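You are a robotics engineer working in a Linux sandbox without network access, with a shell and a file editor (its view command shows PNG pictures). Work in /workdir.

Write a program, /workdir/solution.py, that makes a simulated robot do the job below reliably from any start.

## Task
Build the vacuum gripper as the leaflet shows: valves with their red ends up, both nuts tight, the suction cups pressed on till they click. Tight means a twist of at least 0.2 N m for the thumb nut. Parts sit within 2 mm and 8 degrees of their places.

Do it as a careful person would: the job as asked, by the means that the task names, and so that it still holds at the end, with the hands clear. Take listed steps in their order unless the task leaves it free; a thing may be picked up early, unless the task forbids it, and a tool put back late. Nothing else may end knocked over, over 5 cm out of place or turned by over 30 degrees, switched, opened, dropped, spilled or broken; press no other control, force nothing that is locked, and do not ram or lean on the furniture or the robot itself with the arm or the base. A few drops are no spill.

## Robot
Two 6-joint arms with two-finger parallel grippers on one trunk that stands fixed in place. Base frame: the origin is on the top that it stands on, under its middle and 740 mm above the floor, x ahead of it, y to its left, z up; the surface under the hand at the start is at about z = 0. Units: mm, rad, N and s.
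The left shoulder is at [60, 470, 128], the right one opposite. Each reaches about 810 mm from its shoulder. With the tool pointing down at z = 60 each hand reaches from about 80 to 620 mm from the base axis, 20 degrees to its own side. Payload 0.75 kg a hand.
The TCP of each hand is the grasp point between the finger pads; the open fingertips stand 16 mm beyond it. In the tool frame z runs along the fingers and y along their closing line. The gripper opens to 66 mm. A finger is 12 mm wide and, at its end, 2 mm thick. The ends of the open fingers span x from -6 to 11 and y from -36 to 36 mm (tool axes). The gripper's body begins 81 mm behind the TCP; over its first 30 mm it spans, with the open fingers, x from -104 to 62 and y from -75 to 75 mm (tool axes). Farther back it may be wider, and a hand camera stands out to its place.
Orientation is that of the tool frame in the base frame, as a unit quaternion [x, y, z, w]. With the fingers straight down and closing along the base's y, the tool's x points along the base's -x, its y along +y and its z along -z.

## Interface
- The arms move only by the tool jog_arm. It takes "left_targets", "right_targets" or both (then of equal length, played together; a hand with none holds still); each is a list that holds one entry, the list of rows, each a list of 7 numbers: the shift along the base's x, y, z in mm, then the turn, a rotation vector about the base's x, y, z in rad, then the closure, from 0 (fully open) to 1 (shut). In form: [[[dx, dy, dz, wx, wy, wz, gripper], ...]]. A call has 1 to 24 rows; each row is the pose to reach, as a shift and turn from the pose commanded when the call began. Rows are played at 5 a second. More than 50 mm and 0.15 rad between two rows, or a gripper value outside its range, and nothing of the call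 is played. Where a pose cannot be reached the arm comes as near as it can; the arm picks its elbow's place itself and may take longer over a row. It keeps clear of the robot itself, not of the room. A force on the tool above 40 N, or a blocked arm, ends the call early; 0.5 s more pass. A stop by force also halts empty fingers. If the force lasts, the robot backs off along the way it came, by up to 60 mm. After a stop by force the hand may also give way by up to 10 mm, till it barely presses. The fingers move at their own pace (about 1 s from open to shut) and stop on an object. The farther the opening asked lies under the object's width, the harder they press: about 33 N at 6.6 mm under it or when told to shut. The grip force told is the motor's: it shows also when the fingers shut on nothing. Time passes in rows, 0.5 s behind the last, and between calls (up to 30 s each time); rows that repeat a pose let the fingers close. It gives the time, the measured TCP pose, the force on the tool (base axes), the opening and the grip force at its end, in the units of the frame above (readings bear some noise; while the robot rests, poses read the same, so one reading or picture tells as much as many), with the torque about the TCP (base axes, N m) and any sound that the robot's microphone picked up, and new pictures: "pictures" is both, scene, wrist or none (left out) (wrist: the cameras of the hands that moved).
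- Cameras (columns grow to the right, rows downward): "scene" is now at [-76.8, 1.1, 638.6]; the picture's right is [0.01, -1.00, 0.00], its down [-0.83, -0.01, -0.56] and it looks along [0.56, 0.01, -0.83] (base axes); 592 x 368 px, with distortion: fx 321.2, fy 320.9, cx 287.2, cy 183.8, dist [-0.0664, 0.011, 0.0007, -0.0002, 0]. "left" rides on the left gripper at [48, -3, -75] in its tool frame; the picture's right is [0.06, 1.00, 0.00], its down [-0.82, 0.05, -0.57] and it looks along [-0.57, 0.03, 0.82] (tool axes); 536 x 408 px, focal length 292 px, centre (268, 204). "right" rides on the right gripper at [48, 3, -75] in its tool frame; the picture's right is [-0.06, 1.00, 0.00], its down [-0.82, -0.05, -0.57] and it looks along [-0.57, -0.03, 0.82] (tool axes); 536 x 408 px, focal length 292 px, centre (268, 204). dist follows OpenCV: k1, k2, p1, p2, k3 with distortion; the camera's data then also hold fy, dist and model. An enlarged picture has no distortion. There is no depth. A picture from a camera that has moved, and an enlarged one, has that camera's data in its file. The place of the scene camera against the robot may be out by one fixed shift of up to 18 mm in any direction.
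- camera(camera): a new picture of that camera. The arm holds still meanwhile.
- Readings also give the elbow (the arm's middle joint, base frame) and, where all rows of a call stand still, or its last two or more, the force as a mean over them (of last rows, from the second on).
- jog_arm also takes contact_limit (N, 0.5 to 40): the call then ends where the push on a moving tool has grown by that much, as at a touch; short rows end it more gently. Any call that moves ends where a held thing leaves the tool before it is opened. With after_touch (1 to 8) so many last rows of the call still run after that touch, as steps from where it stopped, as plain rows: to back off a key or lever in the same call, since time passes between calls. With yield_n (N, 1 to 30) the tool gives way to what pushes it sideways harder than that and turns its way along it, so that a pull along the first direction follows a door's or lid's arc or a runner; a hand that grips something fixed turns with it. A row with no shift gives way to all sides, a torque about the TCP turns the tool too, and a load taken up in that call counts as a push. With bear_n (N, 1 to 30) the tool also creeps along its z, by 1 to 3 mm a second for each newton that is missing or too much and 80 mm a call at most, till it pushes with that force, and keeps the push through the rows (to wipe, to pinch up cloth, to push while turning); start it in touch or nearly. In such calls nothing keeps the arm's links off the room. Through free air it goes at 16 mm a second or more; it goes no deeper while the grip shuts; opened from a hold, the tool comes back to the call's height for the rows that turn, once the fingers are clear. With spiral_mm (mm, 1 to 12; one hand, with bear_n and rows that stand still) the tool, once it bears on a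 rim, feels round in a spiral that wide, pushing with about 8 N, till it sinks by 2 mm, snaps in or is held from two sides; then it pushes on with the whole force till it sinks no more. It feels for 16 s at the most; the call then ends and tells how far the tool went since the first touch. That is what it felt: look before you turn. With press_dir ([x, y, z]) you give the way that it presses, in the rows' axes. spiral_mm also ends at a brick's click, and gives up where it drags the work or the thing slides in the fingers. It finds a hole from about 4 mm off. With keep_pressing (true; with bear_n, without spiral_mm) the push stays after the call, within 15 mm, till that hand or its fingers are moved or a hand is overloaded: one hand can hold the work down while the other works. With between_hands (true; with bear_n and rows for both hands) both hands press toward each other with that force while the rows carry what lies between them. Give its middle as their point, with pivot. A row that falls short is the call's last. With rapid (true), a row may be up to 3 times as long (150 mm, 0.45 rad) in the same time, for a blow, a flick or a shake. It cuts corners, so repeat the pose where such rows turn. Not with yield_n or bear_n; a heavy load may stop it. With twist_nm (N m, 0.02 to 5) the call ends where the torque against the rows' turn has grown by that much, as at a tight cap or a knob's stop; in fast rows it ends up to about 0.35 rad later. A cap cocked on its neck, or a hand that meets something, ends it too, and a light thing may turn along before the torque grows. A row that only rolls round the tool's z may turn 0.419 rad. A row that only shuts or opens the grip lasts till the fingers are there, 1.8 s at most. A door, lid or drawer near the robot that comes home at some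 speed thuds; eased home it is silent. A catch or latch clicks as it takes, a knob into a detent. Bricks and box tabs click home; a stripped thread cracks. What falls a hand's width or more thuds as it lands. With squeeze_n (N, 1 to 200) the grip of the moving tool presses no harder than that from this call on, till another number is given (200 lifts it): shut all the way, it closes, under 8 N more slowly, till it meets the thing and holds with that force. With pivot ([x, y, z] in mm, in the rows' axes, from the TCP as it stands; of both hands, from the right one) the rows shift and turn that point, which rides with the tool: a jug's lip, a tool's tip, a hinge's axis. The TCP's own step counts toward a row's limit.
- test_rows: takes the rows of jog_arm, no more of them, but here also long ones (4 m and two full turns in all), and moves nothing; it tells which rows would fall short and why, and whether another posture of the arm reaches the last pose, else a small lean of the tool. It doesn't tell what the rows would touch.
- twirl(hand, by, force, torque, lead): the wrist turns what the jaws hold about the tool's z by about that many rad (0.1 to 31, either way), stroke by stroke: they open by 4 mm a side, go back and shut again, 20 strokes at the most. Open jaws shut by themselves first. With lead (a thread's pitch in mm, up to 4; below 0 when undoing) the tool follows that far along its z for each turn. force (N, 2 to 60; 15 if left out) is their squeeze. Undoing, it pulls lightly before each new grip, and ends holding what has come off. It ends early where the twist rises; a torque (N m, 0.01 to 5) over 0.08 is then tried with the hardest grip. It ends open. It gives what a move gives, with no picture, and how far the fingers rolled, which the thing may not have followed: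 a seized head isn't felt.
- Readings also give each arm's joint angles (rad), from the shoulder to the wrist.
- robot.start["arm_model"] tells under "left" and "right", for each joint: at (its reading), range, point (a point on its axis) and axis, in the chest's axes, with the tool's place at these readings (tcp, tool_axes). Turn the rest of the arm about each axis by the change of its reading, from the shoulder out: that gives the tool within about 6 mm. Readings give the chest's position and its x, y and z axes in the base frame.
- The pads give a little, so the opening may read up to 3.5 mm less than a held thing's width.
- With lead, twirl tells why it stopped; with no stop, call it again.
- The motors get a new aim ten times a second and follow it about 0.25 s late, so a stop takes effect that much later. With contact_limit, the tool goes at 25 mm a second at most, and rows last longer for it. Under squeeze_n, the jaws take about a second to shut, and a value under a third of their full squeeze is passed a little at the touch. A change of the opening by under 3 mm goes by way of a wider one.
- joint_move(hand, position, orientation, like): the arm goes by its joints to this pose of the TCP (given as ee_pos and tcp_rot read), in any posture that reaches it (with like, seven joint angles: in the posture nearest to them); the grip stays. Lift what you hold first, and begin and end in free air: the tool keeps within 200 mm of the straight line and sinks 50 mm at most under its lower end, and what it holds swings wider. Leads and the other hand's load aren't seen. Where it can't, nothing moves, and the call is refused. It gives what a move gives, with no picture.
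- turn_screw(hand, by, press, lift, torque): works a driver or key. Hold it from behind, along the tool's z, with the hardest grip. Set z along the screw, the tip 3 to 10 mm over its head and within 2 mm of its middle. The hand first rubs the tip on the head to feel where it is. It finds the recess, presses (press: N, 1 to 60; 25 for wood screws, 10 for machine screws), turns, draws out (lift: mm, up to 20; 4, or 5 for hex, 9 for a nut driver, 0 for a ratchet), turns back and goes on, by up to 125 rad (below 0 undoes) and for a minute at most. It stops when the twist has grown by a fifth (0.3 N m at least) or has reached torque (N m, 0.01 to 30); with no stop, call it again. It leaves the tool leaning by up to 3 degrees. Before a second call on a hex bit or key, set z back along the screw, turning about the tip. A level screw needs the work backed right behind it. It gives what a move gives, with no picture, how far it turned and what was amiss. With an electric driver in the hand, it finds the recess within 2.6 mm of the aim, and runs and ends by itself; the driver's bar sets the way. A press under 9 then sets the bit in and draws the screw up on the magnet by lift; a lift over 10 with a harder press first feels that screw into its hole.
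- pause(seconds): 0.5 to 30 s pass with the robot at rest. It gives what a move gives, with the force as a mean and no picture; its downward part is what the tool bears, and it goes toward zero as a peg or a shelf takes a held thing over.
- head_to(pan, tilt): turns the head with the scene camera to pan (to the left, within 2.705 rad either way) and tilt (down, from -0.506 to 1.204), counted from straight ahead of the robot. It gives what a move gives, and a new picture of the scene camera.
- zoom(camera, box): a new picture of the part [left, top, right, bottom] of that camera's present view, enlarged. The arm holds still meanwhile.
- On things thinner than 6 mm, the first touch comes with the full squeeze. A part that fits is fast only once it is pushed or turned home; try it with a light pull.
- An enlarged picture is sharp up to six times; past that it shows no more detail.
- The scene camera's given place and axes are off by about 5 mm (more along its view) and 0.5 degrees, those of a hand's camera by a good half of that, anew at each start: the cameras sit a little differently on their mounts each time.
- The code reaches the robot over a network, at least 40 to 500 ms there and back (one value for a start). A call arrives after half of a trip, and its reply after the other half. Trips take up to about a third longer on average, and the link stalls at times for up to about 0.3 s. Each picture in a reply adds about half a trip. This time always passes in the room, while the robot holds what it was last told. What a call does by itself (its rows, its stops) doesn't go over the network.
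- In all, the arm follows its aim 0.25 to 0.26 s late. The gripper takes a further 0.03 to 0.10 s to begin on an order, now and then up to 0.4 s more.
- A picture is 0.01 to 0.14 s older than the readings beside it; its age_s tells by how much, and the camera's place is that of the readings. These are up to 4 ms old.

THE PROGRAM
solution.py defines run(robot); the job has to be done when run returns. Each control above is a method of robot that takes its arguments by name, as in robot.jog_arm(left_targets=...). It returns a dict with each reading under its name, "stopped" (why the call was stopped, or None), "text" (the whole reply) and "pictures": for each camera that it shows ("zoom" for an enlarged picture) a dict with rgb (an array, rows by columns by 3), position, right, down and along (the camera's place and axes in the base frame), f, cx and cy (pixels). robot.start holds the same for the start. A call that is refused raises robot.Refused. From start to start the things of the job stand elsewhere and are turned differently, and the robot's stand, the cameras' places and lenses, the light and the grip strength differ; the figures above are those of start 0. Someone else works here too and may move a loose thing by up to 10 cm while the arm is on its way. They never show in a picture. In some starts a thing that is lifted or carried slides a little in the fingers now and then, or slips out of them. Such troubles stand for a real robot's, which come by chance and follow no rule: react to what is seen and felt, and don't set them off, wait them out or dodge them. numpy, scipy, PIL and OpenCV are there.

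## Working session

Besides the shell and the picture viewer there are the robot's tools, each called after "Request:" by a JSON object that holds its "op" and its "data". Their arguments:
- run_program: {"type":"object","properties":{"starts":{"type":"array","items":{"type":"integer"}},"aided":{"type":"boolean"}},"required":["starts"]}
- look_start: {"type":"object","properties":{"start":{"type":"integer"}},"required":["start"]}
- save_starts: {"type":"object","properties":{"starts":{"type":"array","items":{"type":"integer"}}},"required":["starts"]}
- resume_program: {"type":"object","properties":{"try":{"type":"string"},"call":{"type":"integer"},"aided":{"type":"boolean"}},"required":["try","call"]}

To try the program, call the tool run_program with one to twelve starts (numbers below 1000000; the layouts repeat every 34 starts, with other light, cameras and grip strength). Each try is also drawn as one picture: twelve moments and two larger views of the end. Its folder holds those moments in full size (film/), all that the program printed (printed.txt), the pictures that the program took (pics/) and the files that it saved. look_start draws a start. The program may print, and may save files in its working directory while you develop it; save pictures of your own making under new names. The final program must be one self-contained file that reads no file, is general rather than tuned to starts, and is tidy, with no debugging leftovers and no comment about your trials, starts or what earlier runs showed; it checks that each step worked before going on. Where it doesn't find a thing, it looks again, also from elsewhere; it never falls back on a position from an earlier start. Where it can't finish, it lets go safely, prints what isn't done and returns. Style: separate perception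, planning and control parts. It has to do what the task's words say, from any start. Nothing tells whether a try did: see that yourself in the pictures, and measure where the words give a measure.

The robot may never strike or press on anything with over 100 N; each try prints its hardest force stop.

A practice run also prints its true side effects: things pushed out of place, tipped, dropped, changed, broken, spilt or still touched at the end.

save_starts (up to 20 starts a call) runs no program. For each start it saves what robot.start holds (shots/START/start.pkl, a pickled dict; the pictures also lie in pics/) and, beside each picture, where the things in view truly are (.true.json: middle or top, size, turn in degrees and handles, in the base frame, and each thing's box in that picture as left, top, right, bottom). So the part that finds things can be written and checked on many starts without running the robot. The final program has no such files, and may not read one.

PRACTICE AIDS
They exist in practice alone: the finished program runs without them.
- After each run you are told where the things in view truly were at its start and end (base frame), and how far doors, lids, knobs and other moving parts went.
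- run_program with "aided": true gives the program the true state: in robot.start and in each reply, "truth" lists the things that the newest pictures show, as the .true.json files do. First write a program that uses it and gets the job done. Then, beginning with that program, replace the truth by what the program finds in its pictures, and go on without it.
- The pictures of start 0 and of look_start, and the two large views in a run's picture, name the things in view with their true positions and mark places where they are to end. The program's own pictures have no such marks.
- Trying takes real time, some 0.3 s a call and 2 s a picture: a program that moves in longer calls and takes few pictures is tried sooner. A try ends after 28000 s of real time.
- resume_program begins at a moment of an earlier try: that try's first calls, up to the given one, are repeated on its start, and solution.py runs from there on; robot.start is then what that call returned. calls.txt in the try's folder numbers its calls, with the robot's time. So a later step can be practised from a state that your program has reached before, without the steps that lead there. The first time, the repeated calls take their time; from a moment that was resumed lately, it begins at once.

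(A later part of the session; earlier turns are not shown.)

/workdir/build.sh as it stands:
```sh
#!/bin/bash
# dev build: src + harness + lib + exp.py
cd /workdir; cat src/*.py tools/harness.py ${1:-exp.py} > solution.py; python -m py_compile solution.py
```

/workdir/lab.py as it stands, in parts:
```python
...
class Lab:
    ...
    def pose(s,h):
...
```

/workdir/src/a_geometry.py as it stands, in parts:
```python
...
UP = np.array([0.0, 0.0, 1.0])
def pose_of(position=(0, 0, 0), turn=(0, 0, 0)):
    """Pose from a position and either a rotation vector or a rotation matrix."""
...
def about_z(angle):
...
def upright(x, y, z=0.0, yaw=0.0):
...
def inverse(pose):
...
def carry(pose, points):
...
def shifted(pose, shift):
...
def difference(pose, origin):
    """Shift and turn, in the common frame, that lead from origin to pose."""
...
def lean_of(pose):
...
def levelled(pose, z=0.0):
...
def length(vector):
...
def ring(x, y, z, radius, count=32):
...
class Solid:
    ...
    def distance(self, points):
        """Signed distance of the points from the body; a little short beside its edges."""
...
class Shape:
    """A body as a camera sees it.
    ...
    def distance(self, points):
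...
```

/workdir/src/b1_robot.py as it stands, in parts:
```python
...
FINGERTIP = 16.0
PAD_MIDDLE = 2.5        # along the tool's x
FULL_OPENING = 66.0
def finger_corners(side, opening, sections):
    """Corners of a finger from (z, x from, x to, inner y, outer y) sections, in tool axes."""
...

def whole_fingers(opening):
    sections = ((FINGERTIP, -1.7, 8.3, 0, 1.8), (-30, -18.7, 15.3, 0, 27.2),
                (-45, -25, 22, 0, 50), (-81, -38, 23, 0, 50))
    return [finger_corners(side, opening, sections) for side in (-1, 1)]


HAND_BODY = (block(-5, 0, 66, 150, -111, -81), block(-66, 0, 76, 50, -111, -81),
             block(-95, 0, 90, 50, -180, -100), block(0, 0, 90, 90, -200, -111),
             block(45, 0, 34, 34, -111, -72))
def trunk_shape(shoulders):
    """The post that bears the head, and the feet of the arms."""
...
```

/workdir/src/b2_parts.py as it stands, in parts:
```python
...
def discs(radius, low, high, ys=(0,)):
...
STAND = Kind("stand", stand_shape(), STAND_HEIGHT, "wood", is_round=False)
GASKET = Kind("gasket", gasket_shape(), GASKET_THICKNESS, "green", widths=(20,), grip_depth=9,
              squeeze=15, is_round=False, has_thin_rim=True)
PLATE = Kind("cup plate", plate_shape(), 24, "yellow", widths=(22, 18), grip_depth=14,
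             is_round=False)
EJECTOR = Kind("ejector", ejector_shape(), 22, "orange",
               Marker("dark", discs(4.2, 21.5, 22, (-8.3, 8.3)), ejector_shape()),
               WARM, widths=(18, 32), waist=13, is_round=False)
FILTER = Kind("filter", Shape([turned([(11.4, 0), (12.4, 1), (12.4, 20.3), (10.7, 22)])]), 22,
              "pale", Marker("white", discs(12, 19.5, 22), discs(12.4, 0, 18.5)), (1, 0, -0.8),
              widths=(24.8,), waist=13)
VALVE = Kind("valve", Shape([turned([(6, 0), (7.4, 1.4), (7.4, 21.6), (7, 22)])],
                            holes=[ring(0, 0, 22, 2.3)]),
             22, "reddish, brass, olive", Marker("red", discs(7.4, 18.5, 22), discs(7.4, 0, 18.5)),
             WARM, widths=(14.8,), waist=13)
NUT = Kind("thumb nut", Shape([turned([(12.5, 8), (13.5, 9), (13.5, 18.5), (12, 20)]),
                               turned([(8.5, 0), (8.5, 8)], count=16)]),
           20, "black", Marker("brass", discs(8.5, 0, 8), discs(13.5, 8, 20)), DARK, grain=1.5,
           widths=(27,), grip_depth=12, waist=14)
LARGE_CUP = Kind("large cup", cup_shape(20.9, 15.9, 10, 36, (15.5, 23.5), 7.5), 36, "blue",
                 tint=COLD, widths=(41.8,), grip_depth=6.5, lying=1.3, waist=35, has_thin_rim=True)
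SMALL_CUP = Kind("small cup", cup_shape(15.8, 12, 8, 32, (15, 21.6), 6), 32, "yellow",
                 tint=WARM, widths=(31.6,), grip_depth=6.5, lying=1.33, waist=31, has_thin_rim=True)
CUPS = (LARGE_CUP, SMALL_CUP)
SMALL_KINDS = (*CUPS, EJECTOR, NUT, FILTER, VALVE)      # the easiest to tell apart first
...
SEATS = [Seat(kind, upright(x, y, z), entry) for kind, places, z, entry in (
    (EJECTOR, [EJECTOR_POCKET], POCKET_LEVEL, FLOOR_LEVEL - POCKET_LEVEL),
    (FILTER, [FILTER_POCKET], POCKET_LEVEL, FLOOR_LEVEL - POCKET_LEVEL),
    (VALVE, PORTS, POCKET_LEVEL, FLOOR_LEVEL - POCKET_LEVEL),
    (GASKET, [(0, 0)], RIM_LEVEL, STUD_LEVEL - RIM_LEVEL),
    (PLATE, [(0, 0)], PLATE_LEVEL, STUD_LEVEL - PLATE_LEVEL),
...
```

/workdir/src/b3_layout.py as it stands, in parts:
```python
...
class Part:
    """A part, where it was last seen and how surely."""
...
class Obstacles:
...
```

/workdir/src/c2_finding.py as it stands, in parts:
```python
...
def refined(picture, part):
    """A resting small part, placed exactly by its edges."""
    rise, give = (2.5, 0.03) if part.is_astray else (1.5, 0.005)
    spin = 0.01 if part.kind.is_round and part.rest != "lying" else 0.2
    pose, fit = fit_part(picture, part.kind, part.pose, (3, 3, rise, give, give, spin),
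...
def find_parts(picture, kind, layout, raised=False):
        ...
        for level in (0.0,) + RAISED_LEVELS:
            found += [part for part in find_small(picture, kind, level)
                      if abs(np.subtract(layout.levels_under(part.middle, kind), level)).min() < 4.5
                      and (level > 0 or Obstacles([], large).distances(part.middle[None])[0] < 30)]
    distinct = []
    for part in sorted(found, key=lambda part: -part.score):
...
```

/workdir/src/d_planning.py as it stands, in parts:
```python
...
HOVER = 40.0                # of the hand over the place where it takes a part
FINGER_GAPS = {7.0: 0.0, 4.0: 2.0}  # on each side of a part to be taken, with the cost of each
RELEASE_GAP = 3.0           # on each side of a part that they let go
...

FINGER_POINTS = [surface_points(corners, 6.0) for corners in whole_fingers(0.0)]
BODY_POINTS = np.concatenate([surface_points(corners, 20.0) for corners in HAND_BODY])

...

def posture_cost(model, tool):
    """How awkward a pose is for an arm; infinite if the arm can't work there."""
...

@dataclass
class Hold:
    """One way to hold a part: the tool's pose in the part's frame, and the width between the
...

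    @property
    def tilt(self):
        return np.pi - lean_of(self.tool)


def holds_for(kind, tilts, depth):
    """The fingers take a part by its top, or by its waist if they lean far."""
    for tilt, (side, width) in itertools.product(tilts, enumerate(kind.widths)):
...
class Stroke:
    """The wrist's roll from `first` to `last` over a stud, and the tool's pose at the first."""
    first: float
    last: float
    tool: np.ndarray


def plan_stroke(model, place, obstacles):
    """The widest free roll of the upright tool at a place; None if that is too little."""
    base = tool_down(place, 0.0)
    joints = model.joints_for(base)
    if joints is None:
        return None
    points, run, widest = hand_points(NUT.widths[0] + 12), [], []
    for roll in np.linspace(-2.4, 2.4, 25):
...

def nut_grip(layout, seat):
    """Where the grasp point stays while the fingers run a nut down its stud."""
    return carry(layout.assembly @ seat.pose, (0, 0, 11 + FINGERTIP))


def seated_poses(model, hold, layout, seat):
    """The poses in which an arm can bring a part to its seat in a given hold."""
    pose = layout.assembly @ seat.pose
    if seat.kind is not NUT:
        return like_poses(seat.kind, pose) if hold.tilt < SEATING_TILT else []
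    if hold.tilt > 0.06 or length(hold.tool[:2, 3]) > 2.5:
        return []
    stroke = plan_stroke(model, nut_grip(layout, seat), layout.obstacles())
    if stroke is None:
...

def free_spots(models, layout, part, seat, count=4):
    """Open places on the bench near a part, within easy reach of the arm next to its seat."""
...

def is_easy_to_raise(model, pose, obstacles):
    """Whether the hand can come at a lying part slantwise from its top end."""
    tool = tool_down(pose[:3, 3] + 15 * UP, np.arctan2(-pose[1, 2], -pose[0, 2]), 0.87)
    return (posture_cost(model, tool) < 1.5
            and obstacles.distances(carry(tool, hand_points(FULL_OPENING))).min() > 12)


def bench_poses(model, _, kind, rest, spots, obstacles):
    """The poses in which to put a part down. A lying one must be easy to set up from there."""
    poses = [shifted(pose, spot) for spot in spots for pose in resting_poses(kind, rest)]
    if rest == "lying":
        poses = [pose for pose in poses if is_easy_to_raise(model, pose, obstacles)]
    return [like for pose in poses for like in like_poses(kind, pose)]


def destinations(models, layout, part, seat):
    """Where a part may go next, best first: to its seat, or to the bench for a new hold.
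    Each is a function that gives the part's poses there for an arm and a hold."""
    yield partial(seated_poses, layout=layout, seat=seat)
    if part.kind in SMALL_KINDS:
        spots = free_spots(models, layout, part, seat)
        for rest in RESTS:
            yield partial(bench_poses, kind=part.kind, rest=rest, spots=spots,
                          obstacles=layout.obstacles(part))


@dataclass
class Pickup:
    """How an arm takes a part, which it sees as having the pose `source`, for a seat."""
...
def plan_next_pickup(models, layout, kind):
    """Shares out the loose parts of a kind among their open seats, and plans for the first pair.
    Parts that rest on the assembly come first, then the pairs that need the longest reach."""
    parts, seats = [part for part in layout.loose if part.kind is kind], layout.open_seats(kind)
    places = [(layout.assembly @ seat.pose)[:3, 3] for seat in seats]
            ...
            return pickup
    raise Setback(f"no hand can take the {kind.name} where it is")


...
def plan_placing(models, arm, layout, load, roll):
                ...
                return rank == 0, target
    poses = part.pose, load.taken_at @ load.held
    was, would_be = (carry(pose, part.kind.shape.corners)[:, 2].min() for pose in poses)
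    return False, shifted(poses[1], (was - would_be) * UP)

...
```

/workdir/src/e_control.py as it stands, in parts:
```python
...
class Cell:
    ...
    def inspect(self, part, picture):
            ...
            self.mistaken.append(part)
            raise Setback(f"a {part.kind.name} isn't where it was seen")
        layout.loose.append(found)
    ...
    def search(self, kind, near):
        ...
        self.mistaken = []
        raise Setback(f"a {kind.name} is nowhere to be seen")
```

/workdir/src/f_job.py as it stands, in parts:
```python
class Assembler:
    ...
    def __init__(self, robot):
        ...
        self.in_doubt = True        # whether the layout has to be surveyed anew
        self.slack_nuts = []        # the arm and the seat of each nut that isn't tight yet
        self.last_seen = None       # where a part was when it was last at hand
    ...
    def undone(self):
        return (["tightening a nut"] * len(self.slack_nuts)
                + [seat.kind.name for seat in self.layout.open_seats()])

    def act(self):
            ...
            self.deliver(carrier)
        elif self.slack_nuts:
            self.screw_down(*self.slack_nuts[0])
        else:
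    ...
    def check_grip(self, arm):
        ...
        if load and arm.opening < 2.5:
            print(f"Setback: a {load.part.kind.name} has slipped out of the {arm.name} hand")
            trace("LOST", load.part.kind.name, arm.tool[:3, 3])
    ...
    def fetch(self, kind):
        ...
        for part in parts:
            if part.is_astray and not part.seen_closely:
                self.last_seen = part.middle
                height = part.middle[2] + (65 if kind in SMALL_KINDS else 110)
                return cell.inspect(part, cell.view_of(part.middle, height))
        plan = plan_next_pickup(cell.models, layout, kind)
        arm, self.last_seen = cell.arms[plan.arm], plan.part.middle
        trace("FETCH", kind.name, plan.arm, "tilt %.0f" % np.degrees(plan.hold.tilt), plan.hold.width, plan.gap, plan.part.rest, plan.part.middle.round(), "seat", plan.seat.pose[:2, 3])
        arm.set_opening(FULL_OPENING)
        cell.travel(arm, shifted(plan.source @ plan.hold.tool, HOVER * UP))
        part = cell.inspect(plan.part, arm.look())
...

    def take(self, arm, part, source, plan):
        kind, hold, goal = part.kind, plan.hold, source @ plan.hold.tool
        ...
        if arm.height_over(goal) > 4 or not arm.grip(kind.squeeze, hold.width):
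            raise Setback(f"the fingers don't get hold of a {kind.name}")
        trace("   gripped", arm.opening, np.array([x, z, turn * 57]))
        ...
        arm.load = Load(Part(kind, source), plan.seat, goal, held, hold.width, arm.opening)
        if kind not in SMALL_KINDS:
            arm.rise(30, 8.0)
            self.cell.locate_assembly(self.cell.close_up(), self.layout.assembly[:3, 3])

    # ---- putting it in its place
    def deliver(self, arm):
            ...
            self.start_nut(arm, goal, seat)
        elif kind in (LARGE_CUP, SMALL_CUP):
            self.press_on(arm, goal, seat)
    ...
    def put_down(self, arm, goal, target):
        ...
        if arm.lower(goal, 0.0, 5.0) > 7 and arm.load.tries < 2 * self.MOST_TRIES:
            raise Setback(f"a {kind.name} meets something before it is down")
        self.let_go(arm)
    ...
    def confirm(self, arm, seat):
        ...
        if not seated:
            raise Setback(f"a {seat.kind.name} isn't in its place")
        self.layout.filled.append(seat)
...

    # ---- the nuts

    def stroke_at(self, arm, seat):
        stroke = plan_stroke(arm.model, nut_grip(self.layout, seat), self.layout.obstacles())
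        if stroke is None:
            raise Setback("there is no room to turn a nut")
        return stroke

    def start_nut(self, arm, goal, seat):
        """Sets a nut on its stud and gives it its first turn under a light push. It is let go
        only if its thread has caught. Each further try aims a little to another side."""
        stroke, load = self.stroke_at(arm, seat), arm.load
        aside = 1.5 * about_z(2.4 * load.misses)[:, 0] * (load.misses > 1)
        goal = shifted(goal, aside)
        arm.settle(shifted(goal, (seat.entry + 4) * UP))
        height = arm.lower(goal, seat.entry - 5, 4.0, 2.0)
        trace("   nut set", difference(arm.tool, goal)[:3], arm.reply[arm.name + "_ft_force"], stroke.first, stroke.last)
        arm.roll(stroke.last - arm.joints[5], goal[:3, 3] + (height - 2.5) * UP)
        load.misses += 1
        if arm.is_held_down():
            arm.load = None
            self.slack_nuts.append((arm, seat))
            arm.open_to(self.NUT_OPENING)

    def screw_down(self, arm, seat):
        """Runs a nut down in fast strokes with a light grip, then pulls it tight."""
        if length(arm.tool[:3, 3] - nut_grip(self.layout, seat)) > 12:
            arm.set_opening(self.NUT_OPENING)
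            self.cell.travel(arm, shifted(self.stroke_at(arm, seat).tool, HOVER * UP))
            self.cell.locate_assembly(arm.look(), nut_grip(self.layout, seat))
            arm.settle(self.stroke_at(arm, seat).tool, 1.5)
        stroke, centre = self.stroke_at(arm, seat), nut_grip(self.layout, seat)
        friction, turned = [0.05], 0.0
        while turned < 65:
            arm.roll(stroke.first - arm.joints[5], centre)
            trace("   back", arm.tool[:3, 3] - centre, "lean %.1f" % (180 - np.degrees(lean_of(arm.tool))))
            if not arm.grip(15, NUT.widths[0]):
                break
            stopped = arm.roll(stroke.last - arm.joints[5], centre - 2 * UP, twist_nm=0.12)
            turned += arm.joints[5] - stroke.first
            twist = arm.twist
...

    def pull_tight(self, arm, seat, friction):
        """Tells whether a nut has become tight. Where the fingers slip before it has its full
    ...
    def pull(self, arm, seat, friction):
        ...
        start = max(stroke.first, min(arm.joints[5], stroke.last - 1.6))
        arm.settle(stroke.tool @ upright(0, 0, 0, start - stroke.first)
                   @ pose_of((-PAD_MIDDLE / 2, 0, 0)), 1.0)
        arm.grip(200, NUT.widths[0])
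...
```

```bash
cd /workdir && python - <<'E'
exec(open('tools/ed.py').read())
btw('d_planning.py','def is_easy_to_raise','@dataclass\nclass Pickup','''def is_easy_to_raise(model, pose, obstacles):
    """Whether the hand can come at a lying part slantwise from its top end."""
    tool = tool_down(pose[:3, 3] + 25 * UP, np.arctan2(-pose[1, 2], -pose[0, 2]), 0.87)
    return (posture_cost(model, tool) < 1.5
            and obstacles.gaps(carry(tool, hand_points(35.0)))[1:].min(initial=np.inf) > 15)


def bench_poses(model, kind, rest, spots, obstacles):
    """The poses in which to put a part down. A lying one must be easy to set up from there."""
    poses = [shifted(pose, spot) for spot in spots for pose in resting_poses(kind, rest)]
    if rest == "lying":
        poses = [pose for pose in poses if is_easy_to_raise(model, pose, obstacles)]
    return [like for pose in poses for like in like_poses(kind, pose)]


def destinations(models, layout, part, seat):
    """Where a part may go next, best first: to its seat, or to the bench for a new hold.
    Each is a function that gives the part's poses there for an arm and a hold."""
    yield partial(seated_poses, layout=layout, seat=seat)
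    if part.kind in SMALL_KINDS:
        spots, obstacles = free_spots(models, layout, part, seat), layout.obstacles(part)
        for rest in RESTS:
            poses = {model: bench_poses(model, part.kind, rest, spots, obstacles)
                     for model in models.values()}
            yield lambda model, _, poses=poses: poses[model]


''')
sub('d_planning.py','''    first: float
    last: float
    tool: np.ndarray
''','''    first: float
    last: float
    tool: np.ndarray

    def at(self, roll):
        return self.tool @ upright(0, 0, 0, roll - self.first)
''')
sub('d_planning.py','''def plan_stroke(model, place, obstacles):
    """The widest free roll of the upright tool at a place; None if that is too little."""
    base = tool_down(place, 0.0)
''','''def nut_grip(layout, seat):
    """Where the grasp point stays while the fingers run a nut down its stud."""
    return carry(layout.assembly @ seat.pose, (0, 0, 11 + FINGERTIP))


def plan_stroke(model, layout, seat):
    """The widest free roll of the upright tool over a nut's seat; None if that is too little."""
    base = tool_down(nut_grip(layout, seat), 0.0)
    obstacles = layout.obstacles(Part(NUT, layout.assembly @ seat.pose))
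''')
sub('d_planning.py','''def nut_grip(layout, seat):
    """Where the grasp point stays while the fingers run a nut down its stud."""
    return carry(layout.assembly @ seat.pose, (0, 0, 11 + FINGERTIP))


def seated_poses''','def seated_poses')
sub('d_planning.py','plan_stroke(model, nut_grip(layout, seat), layout.obstacles())','plan_stroke(model, layout, seat)')

sub('f_job.py','''            if part.is_astray and not part.seen_closely:
                self.last_seen = part.middle
                height = part.middle[2] + (65 if kind in SMALL_KINDS else 110)
                return cell.inspect(part, cell.view_of(part.middle, height))
        plan = plan_next_pickup(cell.models, layout, kind)
''','''            if part.is_astray and not part.seen_closely:
                return self.look_at(part)
        plan = plan_next_pickup(cell.models, layout, kind)
        if plan is None:
            unsure = [part for part in parts if not part.seen_closely]
            if not unsure:
                raise Setback(f"no hand can take the {kind.name} where it is")
            return self.look_at(unsure[0])
''')
sub('f_job.py','''    def take(self, arm, part, source, plan):''','''    def look_at(self, part):
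        self.last_seen = part.middle
        height = part.middle[2] + (65 if part.kind in SMALL_KINDS else 110)
        self.cell.inspect(part, self.cell.view_of(part.middle, height))

    def take(self, arm, part, source, plan):''')
sub('d_planning.py','''    raise Setback(f"no hand can take the {kind.name} where it is")
''','''    return None
''')
sub('d_planning.py','''    Parts that rest on the assembly come first, then the pairs that need the longest reach."""''','''    Parts that rest on the assembly come first, then the pairs that need the longest reach.
    None if no hand can take any."""''')
sub('f_job.py','''        if kind not in SMALL_KINDS:
            arm.rise(30, 8.0)
            self.cell.locate_assembly(self.cell.close_up(), self.layout.assembly[:3, 3])
''','''        from_seat = length((source - self.layout.assembly @ plan.seat.pose)[:2, 3]) < 8
        if kind not in SMALL_KINDS:
            arm.rise(30, 8.0)
            self.cell.locate_assembly(self.cell.close_up(), self.layout.assembly[:3, 3])
        elif kind is NUT and from_seat and arm.is_held_down():
            self.leave_on_thread(arm, plan.seat)
        elif kind in CUPS and from_seat and arm.is_held_down():
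            self.let_go(arm)
            self.confirm(arm, plan.seat)
''')
sub('f_job.py','elif kind in (LARGE_CUP, SMALL_CUP):','elif kind in CUPS:')
sub('f_job.py','''        self.slack_nuts = []        # the arm and the seat of each nut that isn't tight yet''','''        self.slack_nut = None       # the seat of a nut that is on its thread, but not yet tight''')
sub('f_job.py','''        return (["tightening a nut"] * len(self.slack_nuts)
                + [seat.kind.name for seat in self.layout.open_seats()])''','''        return (["tightening a nut"] * (self.slack_nut is not None)
                + [seat.kind.name for seat in self.layout.open_seats()])''')
sub('f_job.py','''        elif self.slack_nuts:
            self.screw_down(*self.slack_nuts[0])''','''        elif self.slack_nut:
            self.screw_down(self.slack_nut)''')
btw('f_job.py','    # ---- the nuts','    def pull_tight','''    # ---- the nuts

    def stroke_at(self, arm, seat):
        stroke = plan_stroke(arm.model, self.layout, seat)
        if stroke is None:
            raise Setback("there is no room to turn a nut")
        return stroke

    def start_nut(self, arm, goal, seat):
        """Sets a nut on its stud and gives it its first turn under a light push. It is let go
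        only if its thread has caught. Each further try aims a little to another side."""
        stroke, load = self.stroke_at(arm, seat), arm.load
        aside = 1.5 * about_z(2.4 * load.misses)[:, 0] * (load.misses > 1)
        goal = shifted(goal, aside)
        arm.settle(shifted(goal, (seat.entry + 4) * UP))
        height = arm.lower(goal, seat.entry - 5, 4.0, 2.0)
        trace("   nut set", difference(arm.tool, goal)[:3], arm.reply[arm.name + "_ft_force"], stroke.first, stroke.last)
        arm.roll(stroke.last - arm.joints[5], goal[:3, 3] + (height - 1.5) * UP)
        load.misses += 1
        if arm.is_held_down():
            self.leave_on_thread(arm, seat)

    def leave_on_thread(self, arm, seat):
        arm.load, self.slack_nut = None, seat
        self.layout.filled.append(seat)
        arm.open_to(self.NUT_OPENING)

    def reach_nut(self, seat):
        """Gives an arm whose open fingers stand upright about the nut on a stud."""
        cell, centre = self.cell, nut_grip(self.layout, seat)
        arm = min(cell.arms.values(), key=lambda arm: length(arm.tool[:3, 3] - centre))
        if length((arm.tool[:3, 3] - centre)[:2]) > 12 or arm.tool[2, 3] > centre[2] + 20:
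            arm = min(cell.arms.values(), key=lambda arm: (
                plan_stroke(arm.model, self.layout, seat) is None, remoteness(arm.model, centre)))
            arm.set_opening(self.NUT_OPENING)
            cell.travel(arm, shifted(self.stroke_at(arm, seat).tool, HOVER * UP))
            cell.locate_assembly(arm.look(), centre)
        goal = self.stroke_at(arm, seat).at(arm.joints[5])
        arm.move(shifted(goal, 3 * UP), 8.0)
        arm.settle(goal, 2.0, 3.5)
        return arm

    def screw_down(self, seat):
        """Runs a nut down in fast strokes with a light grip, then pulls it tight."""
        arm = self.reach_nut(seat)
        stroke, centre = self.stroke_at(arm, seat), nut_grip(self.layout, seat)
        friction, turned, tight = [0.05], 0.0, False
        while turned < 65 and not tight:
            arm.roll(stroke.first - arm.joints[5], centre)
            trace("   back", arm.tool[:3, 3] - centre, "lean %.1f" % (180 - np.degrees(lean_of(arm.tool))))
            if length(arm.tool[:3, 3] - centre) > 4:
                arm.settle(stroke.tool, 2.0, 3.0)
            if not arm.grip(15, NUT.widths[0]):
                break
            stopped = arm.roll(stroke.last - arm.joints[5], centre - 2 * UP, twist_nm=0.12)
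            turned += arm.joints[5] - stroke.first
            twist = arm.twist
            trace("   forth", arm.tool[:3, 3] - centre, "lean %.1f" % (180 - np.degrees(lean_of(arm.tool))), "turned %.1f twist %.2f" % (turned, twist), arm.reply[arm.name + "_ft_force"], arm.opening)
            arm.open_to(self.NUT_OPENING)
            if not stopped and twist < np.median(friction) + 0.12:
                friction.append(twist)
            else:
                tight = self.pull_tight(arm, seat, float(np.median(friction)))
                turned += 2.0
        arm.open_to(self.NUT_OPENING)
        arm.rise(HOVER)
        self.slack_nut = None
        self.layout.filled.remove(seat)
        if not tight:
            raise Setback("a nut hasn't gone down its stud")
        self.confirm(arm, seat)

''')
sub('f_job.py','''        arm.settle(stroke.tool @ upright(0, 0, 0, start - stroke.first)
                   @ pose_of((-PAD_MIDDLE / 2, 0, 0)), 1.0)''','''        arm.settle(stroke.at(start) @ pose_of((-PAD_MIDDLE / 2, 0, 0)), 1.0)''')
sub('f_job.py','print(f"Setback: a {load.part.kind.name} has','print(f"Setback: the {load.part.kind.name} has')
sub('f_job.py','get hold of a {kind.name}','get hold of the {kind.name}')
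sub('f_job.py','f"a {kind.name} meets','f"the {kind.name} meets')
sub('f_job.py','f"a {seat.kind.name} isn','f"the {seat.kind.name} isn')
sub('e_control.py','f"a {part.kind.name} isn','f"the {part.kind.name} isn')
sub('e_control.py','f"a {kind.name} is nowhere','f"the {kind.name} is nowhere')
E
cat tools/exp_res.py; grep -h "back \|forth" runs/026_start13/log.txt | head -12 | cut -c1-150
```

```text
def resumed(robot, run, call):
    import json
    from PIL import Image
    def pic(f):
        d = json.load(open(f.replace('.png', '.json'))); d['rgb'] = np.array(Image.open(f).convert('RGB')); return Picture(d)
    base = '/workdir/runs/%s/' % run
    job = restore(base + 'state_%d.pkl' % call, Counting(robot))
    first = '/workdir/runs/023_start%s/' % run.split('start')[1]
    for arm in job.cell.arms.values():
        if not hasattr(arm, 'tone'): arm.tone = pic(first + 'pics/000_%s.png' % arm.name).tone
    if not hasattr(job.cell.scene, 'tone'): job.cell.scene.tone = pic(first + 'pics/001_scene.png').tone
    job.layout.trunk = trunk_shape([a.kinematics.shoulder for a in job.cell.arms.values()])
    return job


START = int(os.getcwd().split('start')[1])
 401.9 #291    back [-0.78  0.44 -6.3 ] lean 0.7
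 406.4 #293    forth [-1.14  2.57 -5.25] lean 0.2 turned 4.0 twist 0.08 [-1.1, 2.7, -4.2] 26.4
 410.1 #295    back [1.23 0.24 0.98] lean 0.6
 414.9 #297    forth [ 3.91 -0.48  0.69] lean 1.1 turned 8.0 twist 0.04 [1.5, -5.0, -0.9] 26.1
 418.6 #299    back [1.59 1.02 1.18] lean 0.7
 423.2 #301    forth [-2.02 -0.01  1.17] lean 1.0 turned 12.0 twist 0.02 [-0.3, 2.5, 0.5] 26.7
 426.7 #303    back [-0.55  0.11  2.68] lean 1.0
 431.9 #305    forth [ 1.36 -1.25  2.39] lean 1.4 turned 16.0 twist -0.00 [0.4, -1.9, 5.9] 26.1
 435.4 #307    back [0.56 0.15 1.14] lean 1.2
 439.4 #309    forth [-0.28 -1.24  2.12] lean 1.6 turned 20.0 twist 0.00 [0.0, 1.8, 1.4] 26.7
 442.9 #311    back [ 0.01 -0.63  1.16] lean 1.6
 446.9 #313    forth [-0.09 -1.03  0.93] lean 1.6 turned 24.0 twist 0.07 [1.3, -3.8, 1.5] 26.4
```

```bash
cd /workdir && cat > tools/exp_drop.py <<'E'


START = int(os.getcwd().split('start')[1])
RUN = int(os.path.basename(os.getcwd()).split('_')[0])
RNG = np.random.default_rng(START + 1000 * RUN)
CHANCE = {EJECTOR: 0.4, FILTER: 0.4, VALVE: 0.6, GASKET: 0.45, PLATE: 0.45, NUT: 0.6, LARGE_CUP: 0.6, SMALL_CUP: 0.5}
DROPS = {k: int(RNG.integers(sum(s.kind is k for s in SEATS))) for k in CHANCE if RNG.random() < CHANCE[k]}
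_follow = Arm.follow
JOB = []


def follow(self, path):
    load = self.load
    if load and load.tries == 1 and len(path) > 6 and load.part.kind in DROPS:
        kind = load.part.kind
        if sum(s.kind is kind for s in JOB[0].layout.filled) >= DROPS[kind]:
            del DROPS[kind]
            k = int(RNG.integers(max(2, len(path) // 4), len(path)))
            _follow(self, path[:k])
            at = self.tool[:3, 3]
            self.set_opening(self.opening + 14)
            _follow(self, path[k:k + 3])
            self.rise(25)
            self.closure = 1.0
            self.jog([np.zeros(6)])
            trace("DROPPED", kind.name, at.round(), k, len(path))
            raise Setback("test drop")
    _follow(self, path)


Arm.follow = follow


def run(robot):
    job = Assembler(Counting(robot))
    JOB.append(job)
    trace("DROPS", {k.name: n for k, n in DROPS.items()})
    try:
        job.run()
    except Exception:
        trace("CRASH", traceback.format_exc())
        raise
    trace("END", job.undone(), "cpu", time.process_time())
E
./build.sh tools/exp_drop.py && python - <<'E'
exec(open('/workdir/tools/off.py').read())
trace=lambda *a:0
# offline check of the planner on the fallen valves and the nut stroke
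for run,call in (('026_start4',262),('026_start10',204),('026_start10',237)):
    job,p=survey_picture(run,call); L=job.layout
    L.loose=[q for q in L.loose if q.kind not in SMALL_KINDS]; job.cell.mistaken=[]
    job.cell._take_stock(p,SMALL_KINDS)
    t=time.time(); plan=plan_next_pickup(job.cell.models,L,VALVE)
    if plan is None: print(run,'none'); continue
    load=Load(plan.part,plan.seat,plan.source@plan.hold.tool,inverse(plan.hold.tool),plan.hold.width,plan.hold.width)
    L.loose.remove(plan.part)
    s,target=plan_placing(job.cell.models,plan.arm,L,load,0)
    print(run,plan.arm,np.degrees(plan.hold.tilt).round(),plan.hold.width,plan.gap,s,target[:3,3].round(),np.degrees(lean_of(target)).round(),round(time.time()-t,1))
    L.loose.append(Part(VALVE,target)); plan=plan_next_pickup(job.cell.models,L,VALVE); print('   then',plan and (plan.arm,np.degrees(plan.hold.tilt).round(),plan.hold.width))
job=restore('runs/026_start9/state_286.pkl',None)
for s in SEATS[10:12]:
    print([ (n,(lambda k:k and (round(k.first,1),round(k.last,1)))(plan_stroke(m,job.layout,s))) for n,m in job.cell.models.items()])
E
```

```text
026_start4 none
026_start10 left 142.0 14.8 7.0 False [340. -50.  22.] 180.0 0.6
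   then ('right', np.float64(142.0), 14.8)Traceback (most recent call last):
  File "<stdin>", line 5, in <module>
  File "<string>", line 27, in survey_picture
TypeError: 'Load' object is not callable
```

```bash
cd /workdir && python - <<'E'
exec(open('/workdir/tools/off.py').read())
trace=lambda *a:0
job,p=survey_picture('026_start10',204); L=job.layout; M=job.cell.models
L.loose=[q for q in L.loose if q.kind not in SMALL_KINDS]; job.cell.mistaken=[]
job.cell._take_stock(p,SMALL_KINDS)
part=[q for q in L.loose if q.kind is VALVE][0]; seat=L.open_seats(VALVE)[0]
spots=free_spots(M,L,part,seat); print(spots,(L.assembly@seat.pose)[:3,3])
ob=L.obstacles(part)
for n,m in M.items():
    for s in spots: print(n,s,len(bench_poses(m,VALVE,'lying',[s],ob))//24, sum(posture_cost(m,tool_down(s+25*UP,y,0.87))<1.5 for y in np.arange(20)*np.pi/10))
job,p=survey_picture('026_start4',262); L=job.layout; M=job.cell.models
L.loose=[q for q in L.loose if q.kind not in SMALL_KINDS]; job.cell.mistaken=[]
job.cell._take_stock(p,SMALL_KINDS)
part=[q for q in L.loose if q.kind is VALVE][0]; seat=L.open_seats(VALVE)[0]
print(part.pose, (inverse(L.assembly)@part.pose)[:3])
ob=L.obstacles(part)
for hold in [*holds_for(VALVE,TURNING_TILTS,10),*end_holds(VALVE)]:
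    for n,m in M.items():
        for src in like_poses(VALVE,part.pose):
            tool=src@hold.tool
            if abs(src[2]@hold.tool[:,1])<0.1 and tool[2,2]<-0.55:
                g=ob.gaps(carry(tool,hand_points(hold.width+8)))
                print(n,np.degrees(hold.tilt).round(),hold.width,round(posture_cost(m,tool),1),np.sort(g)[:3])
E
```

```text
[array([340., -50.,   0.]), array([115.,  25.,   0.]), array([ 90., -75.,   0.]), array([90., 75.,  0.])] [252.26  -2.62   6.  ]
left [340. -50.   0.] 0 6
left [115.  25.   0.] 0 14
left [ 90. -75.   0.] 0 8
left [90. 75.  0.] 0 16
right [340. -50.   0.] 0 11
right [115.  25.   0.] 0 10
right [ 90. -75.   0.] 0 16
right [90. 75.  0.] 0 8
[[  0.    -1.     0.   131.15]
 [  0.     0.     1.    -3.76]
 [ -1.     0.     0.    22.4 ]
 [  0.     0.     0.     1.  ]] [[ 0.    1.    0.05 67.1 ]
 [-0.    0.05 -1.   18.09]
 [-1.    0.    0.   22.4 ]]
left 40.0 14.8 inf [-11.58  -5.57  -2.3 ]
right 40.0 14.8 inf [-11.58  -5.57  -2.3 ]
left 40.0 14.8 inf [-4.4  -3.04 -0.42]
right 40.0 14.8 inf [-4.4  -3.04 -0.42]
left 47.0 14.8 inf [-4.42 -2.5  -0.23]
right 47.0 14.8 inf [-4.42 -2.5  -0.23]
left 47.0 14.8 inf [-4.18 -2.18 -0.26]
right 47.0 14.8 inf [-4.18 -2.18 -0.26]
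left 75.0 14.8 0.4 [-0.69  1.07  1.74]
right 75.0 14.8 0.0 [-0.69  1.07  1.74]
left 75.0 14.8 0.0 [-0.67  1.1   1.32]
right 75.0 14.8 inf [-0.67  1.1   1.32]
left 90.0 14.8 inf [0.17 0.29 0.9 ]
right 90.0 14.8 0.0 [0.17 0.29 0.9 ]
left 90.0 14.8 0.1 [0.3  0.9  1.63]
right 90.0 14.8 inf [0.3  0.9  1.63]
left 135.0 14.8 inf [-2.76 -0.32  0.23]
right 135.0 14.8 inf [-2.76 -0.32  0.23]
left 135.0 14.8 inf [-3.67 -0.2   0.81]
right 135.0 14.8 inf [-3.67 -0.2   0.81]
left 142.0 14.8 inf [-4.89 -0.45  0.24]
right 142.0 14.8 1.7 [-4.89 -0.45  0.24]
left 142.0 14.8 inf [-17.75  -5.93  -1.04]
right 142.0 14.8 1.3 [-17.75  -5.93  -1.04]
left 90.0 22 0.6 [-26.3  -21.4   -9.28]
left 90.0 22 0.5 [-23.96 -13.08  -1.47]
left 90.0 22 0.4 [-20.33 -10.38  -1.26]
left 90.0 22 0.3 [-14.19  -1.47   2.4 ]
left 90.0 22 0.4 [-1.96  1.04  5.79]
left 90.0 22 0.5 [-2.28  0.04  4.76]
left 90.0 22 0.6 [-1.66 -0.53  0.92]
right 90.0 22 0.6 [-26.3  -21.4   -9.28]
right 90.0 22 0.5 [-23.96 -13.08  -1.47]
right 90.0 22 0.4 [-20.33 -10.38  -1.26]
right 90.0 22 0.3 [-14.19  -1.47   2.4 ]
right 90.0 22 0.4 [-1.96  1.04  5.79]
right 90.0 22 0.5 [-2.28  0.04  4.76]
right 90.0 22 0.7 [-1.66 -0.53  0.92]
left 90.0 22 0.8 [-24.64 -13.47  -5.28]
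left 90.0 22 0.6 [-8.65 -8.41 -2.7 ]
left 90.0 22 0.4 [-2.18  1.04  6.01]
left 90.0 22 0.2 [-2.14  2.4   5.82]
left 90.0 22 0.3 [-2.2   1.45  5.53]
left 90.0 22 0.4 [-2.31  0.84  3.81]
left 90.0 22 0.4 [-10.13  -4.56  -2.45]
right 90.0 22 0.7 [-24.64 -13.47  -5.28]
right 90.0 22 0.6 [-8.65 -8.41 -2.7 ]
right 90.0 22 0.4 [-2.18  1.04  6.01]
right 90.0 22 0.2 [-2.14  2.4   5.82]
right 90.0 22 0.3 [-2.2   1.45  5.53]
right 90.0 22 0.4 [-2.31  0.84  3.81]
right 90.0 22 0.5 [-10.13  -4.56  -2.45]
```

```bash
cd /workdir && python - <<'E'
exec(open('/workdir/tools/off.py').read())
trace=lambda *a:0
ims=[]
def crop(p,pose,s=6):
    c=p.pixel(carry(pose,(0,0,11))).astype(int); x0,y0=c[0]-50,c[1]-50
    im=cv2.resize(p.rgb[y0:y0+100,x0:x0+100],None,fx=4,fy=4,interpolation=cv2.INTER_CUBIC)
    _,px,n=projected_contour(p,VALVE.shape,p.view_of(pose))
    for (u,v),ok in zip(px,p.shows(px)):
        if ok: cv2.circle(im,(int((u-x0)*4),int((v-y0)*4)),1,(0,255,0),-1)
    return im
for run,call in (('026_start4',160),('026_start4',203),('026_start4',123),('026_start10',172)):
    job,arm,p=hand_picture(run,call)
    h=find_held(p,VALVE,arm.tool,arm.load.held); ims.append(crop(p,arm.tool@h))
for run,call in (('026_start4',153),('026_start4',195),('026_start4',170),('026_start10',162)):
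    job,arm,p=hand_picture(run,call,opening=66)
    L=job.layout; L.loose=[q for q in L.loose if q.kind is not VALVE]
    f=find_parts(p,VALVE,L); f=min(f,key=lambda q:length(p.pixel(q.middle)-p.centre)); r=refined(p,f); print(f.score,r.score,(r.pose-f.pose)[:3,3]); ims.append(crop(p,r.pose))
mont(ims,'v/a.png',4)
E
grep -o '"name": "check valve[^}]*' shots/1/pics/*scene*.true.json | head -1 | cut -c1-300
```

```text
0.9006883223669179 0.66 [-0.55  0.32 -0.16]
0.9196723772707355 0.73 [-0.63  0.09  0.27]
0.9566666666666667 0.96 [-0.25  0.21  0.43]
0.9048708184596396 0.71 [-0.21  0.16 -0.54]
"name": "check valve", "centre": [139.0, 215.0, 11.0], "size": [15.0, 15.0, 22.0], "yaw": -73.0, "tilt": 0, "foot_top_z": [0.0, 22.0], "box": [174, 247, 184, 257]
```

View /workdir/v/a.png

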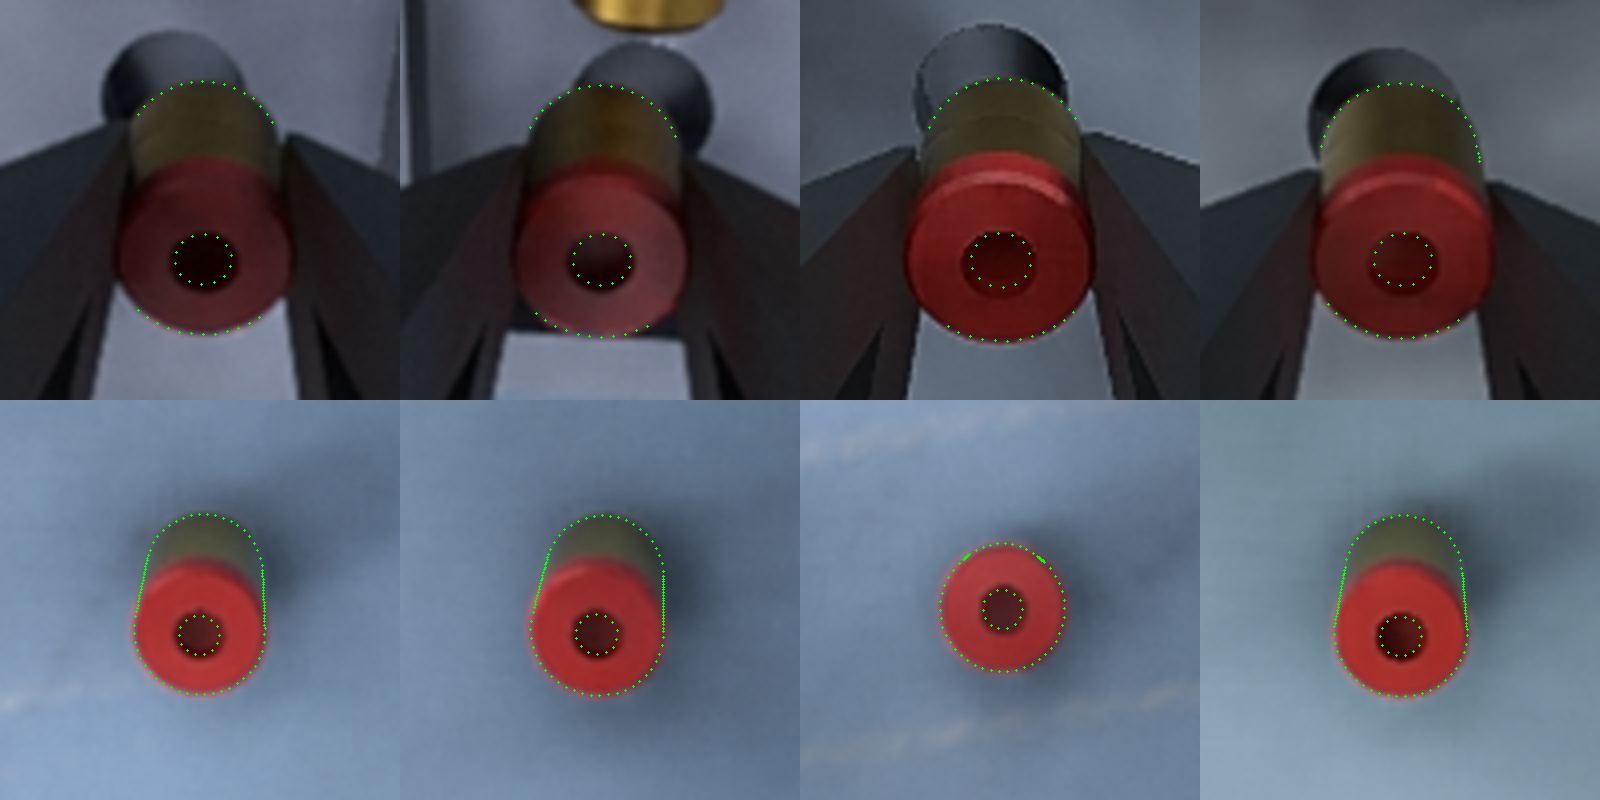

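```bash
cd /workdir && python - <<'E'
exec(open('tools/ed.py').read())
sub('b2_parts.py','''[turned([(6, 0), (7.4, 1.4), (7.4, 21.6), (7, 22)])],
                            holes=[ring(0, 0, 22, 2.3)])''','''[turned([(6, 0), (7.5, 1.4), (7.5, 21.6), (7.1, 22)])],
                            holes=[ring(0, 0, 22, 2.55)])''')
sub('b2_parts.py','discs(7.4, 18.5, 22), discs(7.4, 0, 18.5)','discs(7.5, 18.5, 22), discs(7.5, 0, 18.5)')
sub('b2_parts.py','widths=(14.8,)','widths=(15,)')
btw('b1_robot.py','def whole_fingers','HAND_BODY','''def whole_fingers(opening):
    ends = (FINGERTIP, -1.7, 8.3, 0, 1.8), (-30, -18.7, 15.3, 0, 27.2)
    roots = ends[1], (-45, -25, 22, 0, 50), (-81, -38, 23, 0, 50)
    return [finger_corners(side, opening, sections) for side in (-1, 1) for sections in (ends, roots)]


''')
btw('d_planning.py','FINGER_POINTS =','def posture_cost','''FINGER_POINTS = np.concatenate([surface_points(corners, 5.0) for corners in whole_fingers(0.01)])
BODY_POINTS = np.concatenate([surface_points(corners, 20.0) for corners in HAND_BODY])


def hand_points(opening):
    aside = np.sign(FINGER_POINTS) * (0, min(opening, FULL_OPENING) / 2, 0)
    return np.r_[FINGER_POINTS + aside, BODY_POINTS]


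''')
sub('d_planning.py','FINGER_POINTS = np.concatenate([surface_points(corners, 5.0) for corners in whole_fingers(0.01)])','FINGER_POINTS = np.concatenate([surface_points(corners, 6.0) for corners in whole_fingers(0.01)])')
sub('d_planning.py','FINGER_GAPS = {7.0: 0.0, 4.0: 2.0}  # on each side of a part to be taken, with the cost of each','FINGER_GAPS = {7.0: 0.0, 4.0: 2.0, 2.5: 6.0}    # on each side of a part to be taken, and their costs')
btw('d_planning.py','def is_easy_to_raise','def bench_poses','''def is_easy_to_raise(model, pose, obstacles):
    """Whether the hand can come at a lying part slantwise from its top end."""
    tool = tool_down(pose[:3, 3] + 25 * UP, np.arctan2(-pose[1, 2], -pose[0, 2]), 0.87)
    return any(posture_cost(model, rolled) < 1.5
               and obstacles.gaps(carry(rolled, hand_points(35.0))).min() > 6
               for rolled in (tool, tool @ upright(0, 0, 0, np.pi)))


''')
sub('d_planning.py','def free_spots(models, layout, part, seat, count=4):','def free_spots(models, layout, part, seat, count=6):')
sub('c2_finding.py','''            found += [part for part in find_small(picture, kind, level)
                      if abs(np.subtract(layout.levels_under(part.middle, kind), level)).min() < 4.5
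                      and (level > 0 or Obstacles([], large).distances(part.middle[None])[0] < 30)]
''','''            for part in find_small(picture, kind, level):
                rise = min(np.subtract(layout.levels_under(part.middle, kind), level), key=abs)
                if abs(rise) < 4.5 and (
                        level > 0 or Obstacles([], large).distances(part.middle[None])[0] < 30):
                    sight = part.middle - picture.pose[:3, 3]
                    found.append(Part(kind, shifted(part.pose, rise * sight / sight[2]), part.score))
''')
sub('c2_finding.py','''    rise, give = (2.5, 0.03) if part.is_astray else (1.5, 0.005)
''','''    rise, give = (2.5 if part.foot > 5 else 1.2), (0.03 if part.is_astray else 0.005)
''')
sub('b3_layout.py','''    @property
    def rest(self):''','''    @property
    def foot(self):
        """The height of its lowest point."""
        return carry(self.pose, self.kind.shape.corners)[:, 2].min()

    @property
    def rest(self):''')
sub('d_planning.py','''    poses = part.pose, load.taken_at @ load.held
    was, would_be = (carry(pose, part.kind.shape.corners)[:, 2].min() for pose in poses)
    return False, shifted(poses[1], (was - would_be) * UP)''','''    back = Part(part.kind, load.taken_at @ load.held)
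    return False, shifted(back.pose, (part.foot - back.foot) * UP)''')
E
python - <<'E'
exec(open('/workdir/tools/off.py').read())
print(len(hand_points(20)))
for run,call in (('026_start4',160),('026_start4',203),('026_start4',123),('026_start10',172)):
    job,arm,p=hand_picture(run,call)
    h=find_held(p,VALVE,arm.tool,arm.load.held)
trace=lambda *a:0
for run,call in (('026_start4',262),('026_start10',204),('026_start10',237)):
    job,p=survey_picture(run,call); L=job.layout
    L.loose=[q for q in L.loose if q.kind not in SMALL_KINDS]; job.cell.mistaken=[]
    job.cell._take_stock(p,SMALL_KINDS)
    t=time.time(); plan=plan_next_pickup(job.cell.models,L,VALVE)
    if plan is None: print(run,'none'); continue
    ld=Load(plan.part,plan.seat,plan.source@plan.hold.tool,inverse(plan.hold.tool),plan.hold.width,plan.hold.width)
    L.loose.remove(plan.part)
    s,target=plan_placing(job.cell.models,plan.arm,L,ld,0)
    print(run,plan.arm,np.degrees(plan.hold.tilt).round(),plan.hold.width,plan.gap,s,target[:3,3].round(),np.degrees(lean_of(target)).round(),round(time.time()-t,1))
    L.loose.append(Part(VALVE,target)); plan=plan_next_pickup(job.cell.models,L,VALVE); print('   then',plan and (plan.arm,np.degrees(plan.hold.tilt).round(),plan.hold.width))
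job=restore('runs/026_start9/state_286.pkl',None)
for s in SEATS[10:12]:
    print([ (n,(lambda k:k and (round(k.first,1),round(k.last,1)))(plan_stroke(m,job.layout,s))) for n,m in job.cell.models.items()])
E
```

```text
938
   held valve [-0.31  0.06 -1.72] [0.01 0.   0.  ] 37 44
   held valve [ 0.65  0.21 -1.  ] [-0.02 -0.57 -0.  ] 35 46
   held valve [-0.14 -0.09 -1.41] [-0.   -0.71  0.  ] 35 44
   held valve [0.71 0.09 0.51] [ 0.   -0.47 -0.  ] 44 53
026_start4 right 90.0 15 4.0 False [ 118. -160.    8.] 90.0 0.9
   then ('right', np.float64(90.0), 15)
026_start10 left 90.0 22 7.0 False [ 79. -75.   8.] 90.0 0.8
   then ('right', np.float64(40.0), 15)
026_start10 left 90.0 22 7.0 False [ 79. -75.   8.] 90.0 0.9
   then ('right', np.float64(40.0), 15)
[('left', (np.float64(-2.4), np.float64(1.8))), ('right', (np.float64(-0.4), np.float64(2.4)))]
[('left', None), ('right', (np.float64(-2.4), np.float64(2.4)))]
```

```bash
cd /workdir && cat > tools/mc.py <<'E'
# Monte Carlo of the planner: parts fallen at random places
exec(open('/workdir/tools/off.py').read())
trace=lambda *a:0
import collections
seed=int(sys.argv[1]); N=int(sys.argv[2])
rng=np.random.default_rng(seed)
runs=sorted(glob.glob('runs/026_start*'))
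def case(run,kind):
    job=restore(f'{run}/state_{first_call(run[5:])}.pkl',None); L=job.layout; M=job.cell.models
    L.trunk=trunk_shape([a.kinematics.shoulder for a in job.cell.arms.values()])
    seats=[s for s in SEATS if s.kind is kind]; n=SEATS.index(seats[rng.integers(len(seats))])
    for s in SEATS[:n+1]:
        ps=[p for p in L.loose if p.kind is s.kind]
        if not ps: return None
        part=ps[rng.integers(len(ps))]; L.loose.remove(part)
        if s.kind in (GASKET,PLATE) and not any(sh.distance(part.middle[None]*(1,1,0))[0]<20 for sh in L.stands):
            L.stands.append(Shape(bulk=[carry(levelled(part.pose),so.corners) for so in STAND.shape.solids]))
    L.filled=SEATS[:n]; seat=SEATS[n]
    a,b=part.middle,(L.assembly@seat.pose)[:3,3]
    for _ in range(200):
        spot=a+(b-a)*rng.random()+rng.normal(0,45,3); 
        spot[2]=L.levels_under(spot,kind)[0]
        rest=rng.choice(RESTS,p=(0.15,0.7,0.15)); poses=list(resting_poses(kind,rest))
        p=Part(kind,shifted(poses[rng.integers(len(poses))],spot),1,True)
        pts=carry(p.pose,surface_points(kind.shape.corners[ConvexHull(kind.shape.corners).vertices],6.0))+0.6*UP
        if L.obstacles().gaps(pts).min()>0 and spot[0]>0: break
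    L.loose=[q for q in L.loose]+[p]
    steps=[]
    for k in range(6):
        plan=plan_pickup(M,L,p,seat)
        if plan is None: return (kind.name,rest,spot.round().tolist(),steps,'NONE',p.middle.round().tolist())
        ld=Load(p,seat,plan.source@plan.hold.tool,inverse(plan.hold.tool),plan.hold.width,plan.hold.width)
        L.loose.remove(p); s,t=plan_placing(M,plan.arm,L,ld,0)
        steps.append('%s%d'%(plan.arm[0],np.degrees(plan.hold.tilt)+.5))
        if s: return (kind.name,rest,spot.round().tolist(),steps,'ok')
        p=Part(kind,t,1,True); L.loose.append(p); steps.append(p.rest[:3])
    return (kind.name,rest,spot.round().tolist(),steps,'LOOP')
C=collections.Counter(); t0=time.time()
for i in range(N):
    run=runs[rng.integers(len(runs))]; kind=[VALVE,VALVE,LARGE_CUP,SMALL_CUP,NUT,EJECTOR,FILTER][i%7]
    r=case(run,kind)
    if r is None: continue
    C[r[4],len(r[3])//2+1 if r[4]=='ok' else 0]+=1
    if r[4]!='ok' or len(r[3])>7: print(run[14:],*r)
print(sorted(C.items()),round(time.time()-t0))
E
python - <<'E'
exec(open('/workdir/tools/ed.py').read())
btw('d_planning.py','def is_easy_to_raise','def destinations','''def is_easy_to_raise(model, kind, pose, obstacles):
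    """Whether the hand can come at a lying part slantwise from its top end, with room to spare."""
    poses = like_poses(kind, pose)
    return any(best_stance(model, hold, poses, 9.0, obstacles, 8.0)[1] is not None
               for hold in holds_for(kind, TURNING_TILTS[:2], kind.grip_depth))


def bench_poses(models, kind, rest, spots, obstacles):
    """The poses in which to put a part down. A lying one must be easy to set up from there."""
    poses = [shifted(pose, spot) for spot in spots for pose in resting_poses(kind, rest)]
    if rest == "lying":
        poses = [pose for pose in poses
                 if any(is_easy_to_raise(model, kind, pose, obstacles) for model in models.values())]
    return [like for pose in poses for like in like_poses(kind, pose)]


''')
sub('d_planning.py','''            poses = {model: bench_poses(model, part.kind, rest, spots, obstacles)
                     for model in models.values()}
            yield lambda model, _, poses=poses: poses[model]
''','''            poses = bench_poses(models, part.kind, rest, spots, obstacles)
            yield lambda model, hold, poses=poses: poses
''')
E
(timeout 560 python tools/mc.py 1 70 > /tmp/m1.txt 2>&1 &) ; timeout 560 python tools/mc.py 2 70; sleep 10; cat /tmp/m1.txt
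```

```text
9 large cup lying [351.0, -87.0, 0.0] [] NONE [351.0, -87.0, 16.0]
2 large cup lying [356.0, -39.0, 0.0] [] NONE [356.0, -39.0, 16.0]
14 small cup upside down [428.0, -15.0, 0.0] [] NONE [428.0, -15.0, 16.0]
14 small cup lying [621.0, 60.0, 0.0] [] NONE [621.0, 60.0, 12.0]
10 large cup upside down [334.0, -21.0, 0.0] [] NONE [334.0, -21.0, 18.0]
12 valve upside down [310.0, 68.0, 0.0] ['l180', 'ups', 'l180', 'ups', 'l180', 'ups', 'l180', 'ups', 'l180', 'ups', 'l180', 'ups'] LOOP
[(('LOOP', 0), 1), (('NONE', 0), 5), (('ok', 1), 21), (('ok', 2), 17), (('ok', 3), 25)] 119
9 small cup upside down [216.0, -140.0, 39.0] [] NONE [216.0, -140.0, 55.0]
13 valve lying [278.0, 35.0, 0.0] [] NONE [278.0, 35.0, 8.0]
16 small cup lying [252.0, -6.0, 39.0] [] NONE [252.0, -6.0, 51.0]
13 small cup upside down [503.0, -312.0, 0.0] [] NONE [503.0, -312.0, 16.0]
6 small cup upside down [460.0, -193.0, 0.0] [] NONE [460.0, -193.0, 16.0]
[(('NONE', 0), 5), (('ok', 1), 18), (('ok', 2), 13), (('ok', 3), 29)] 113
```

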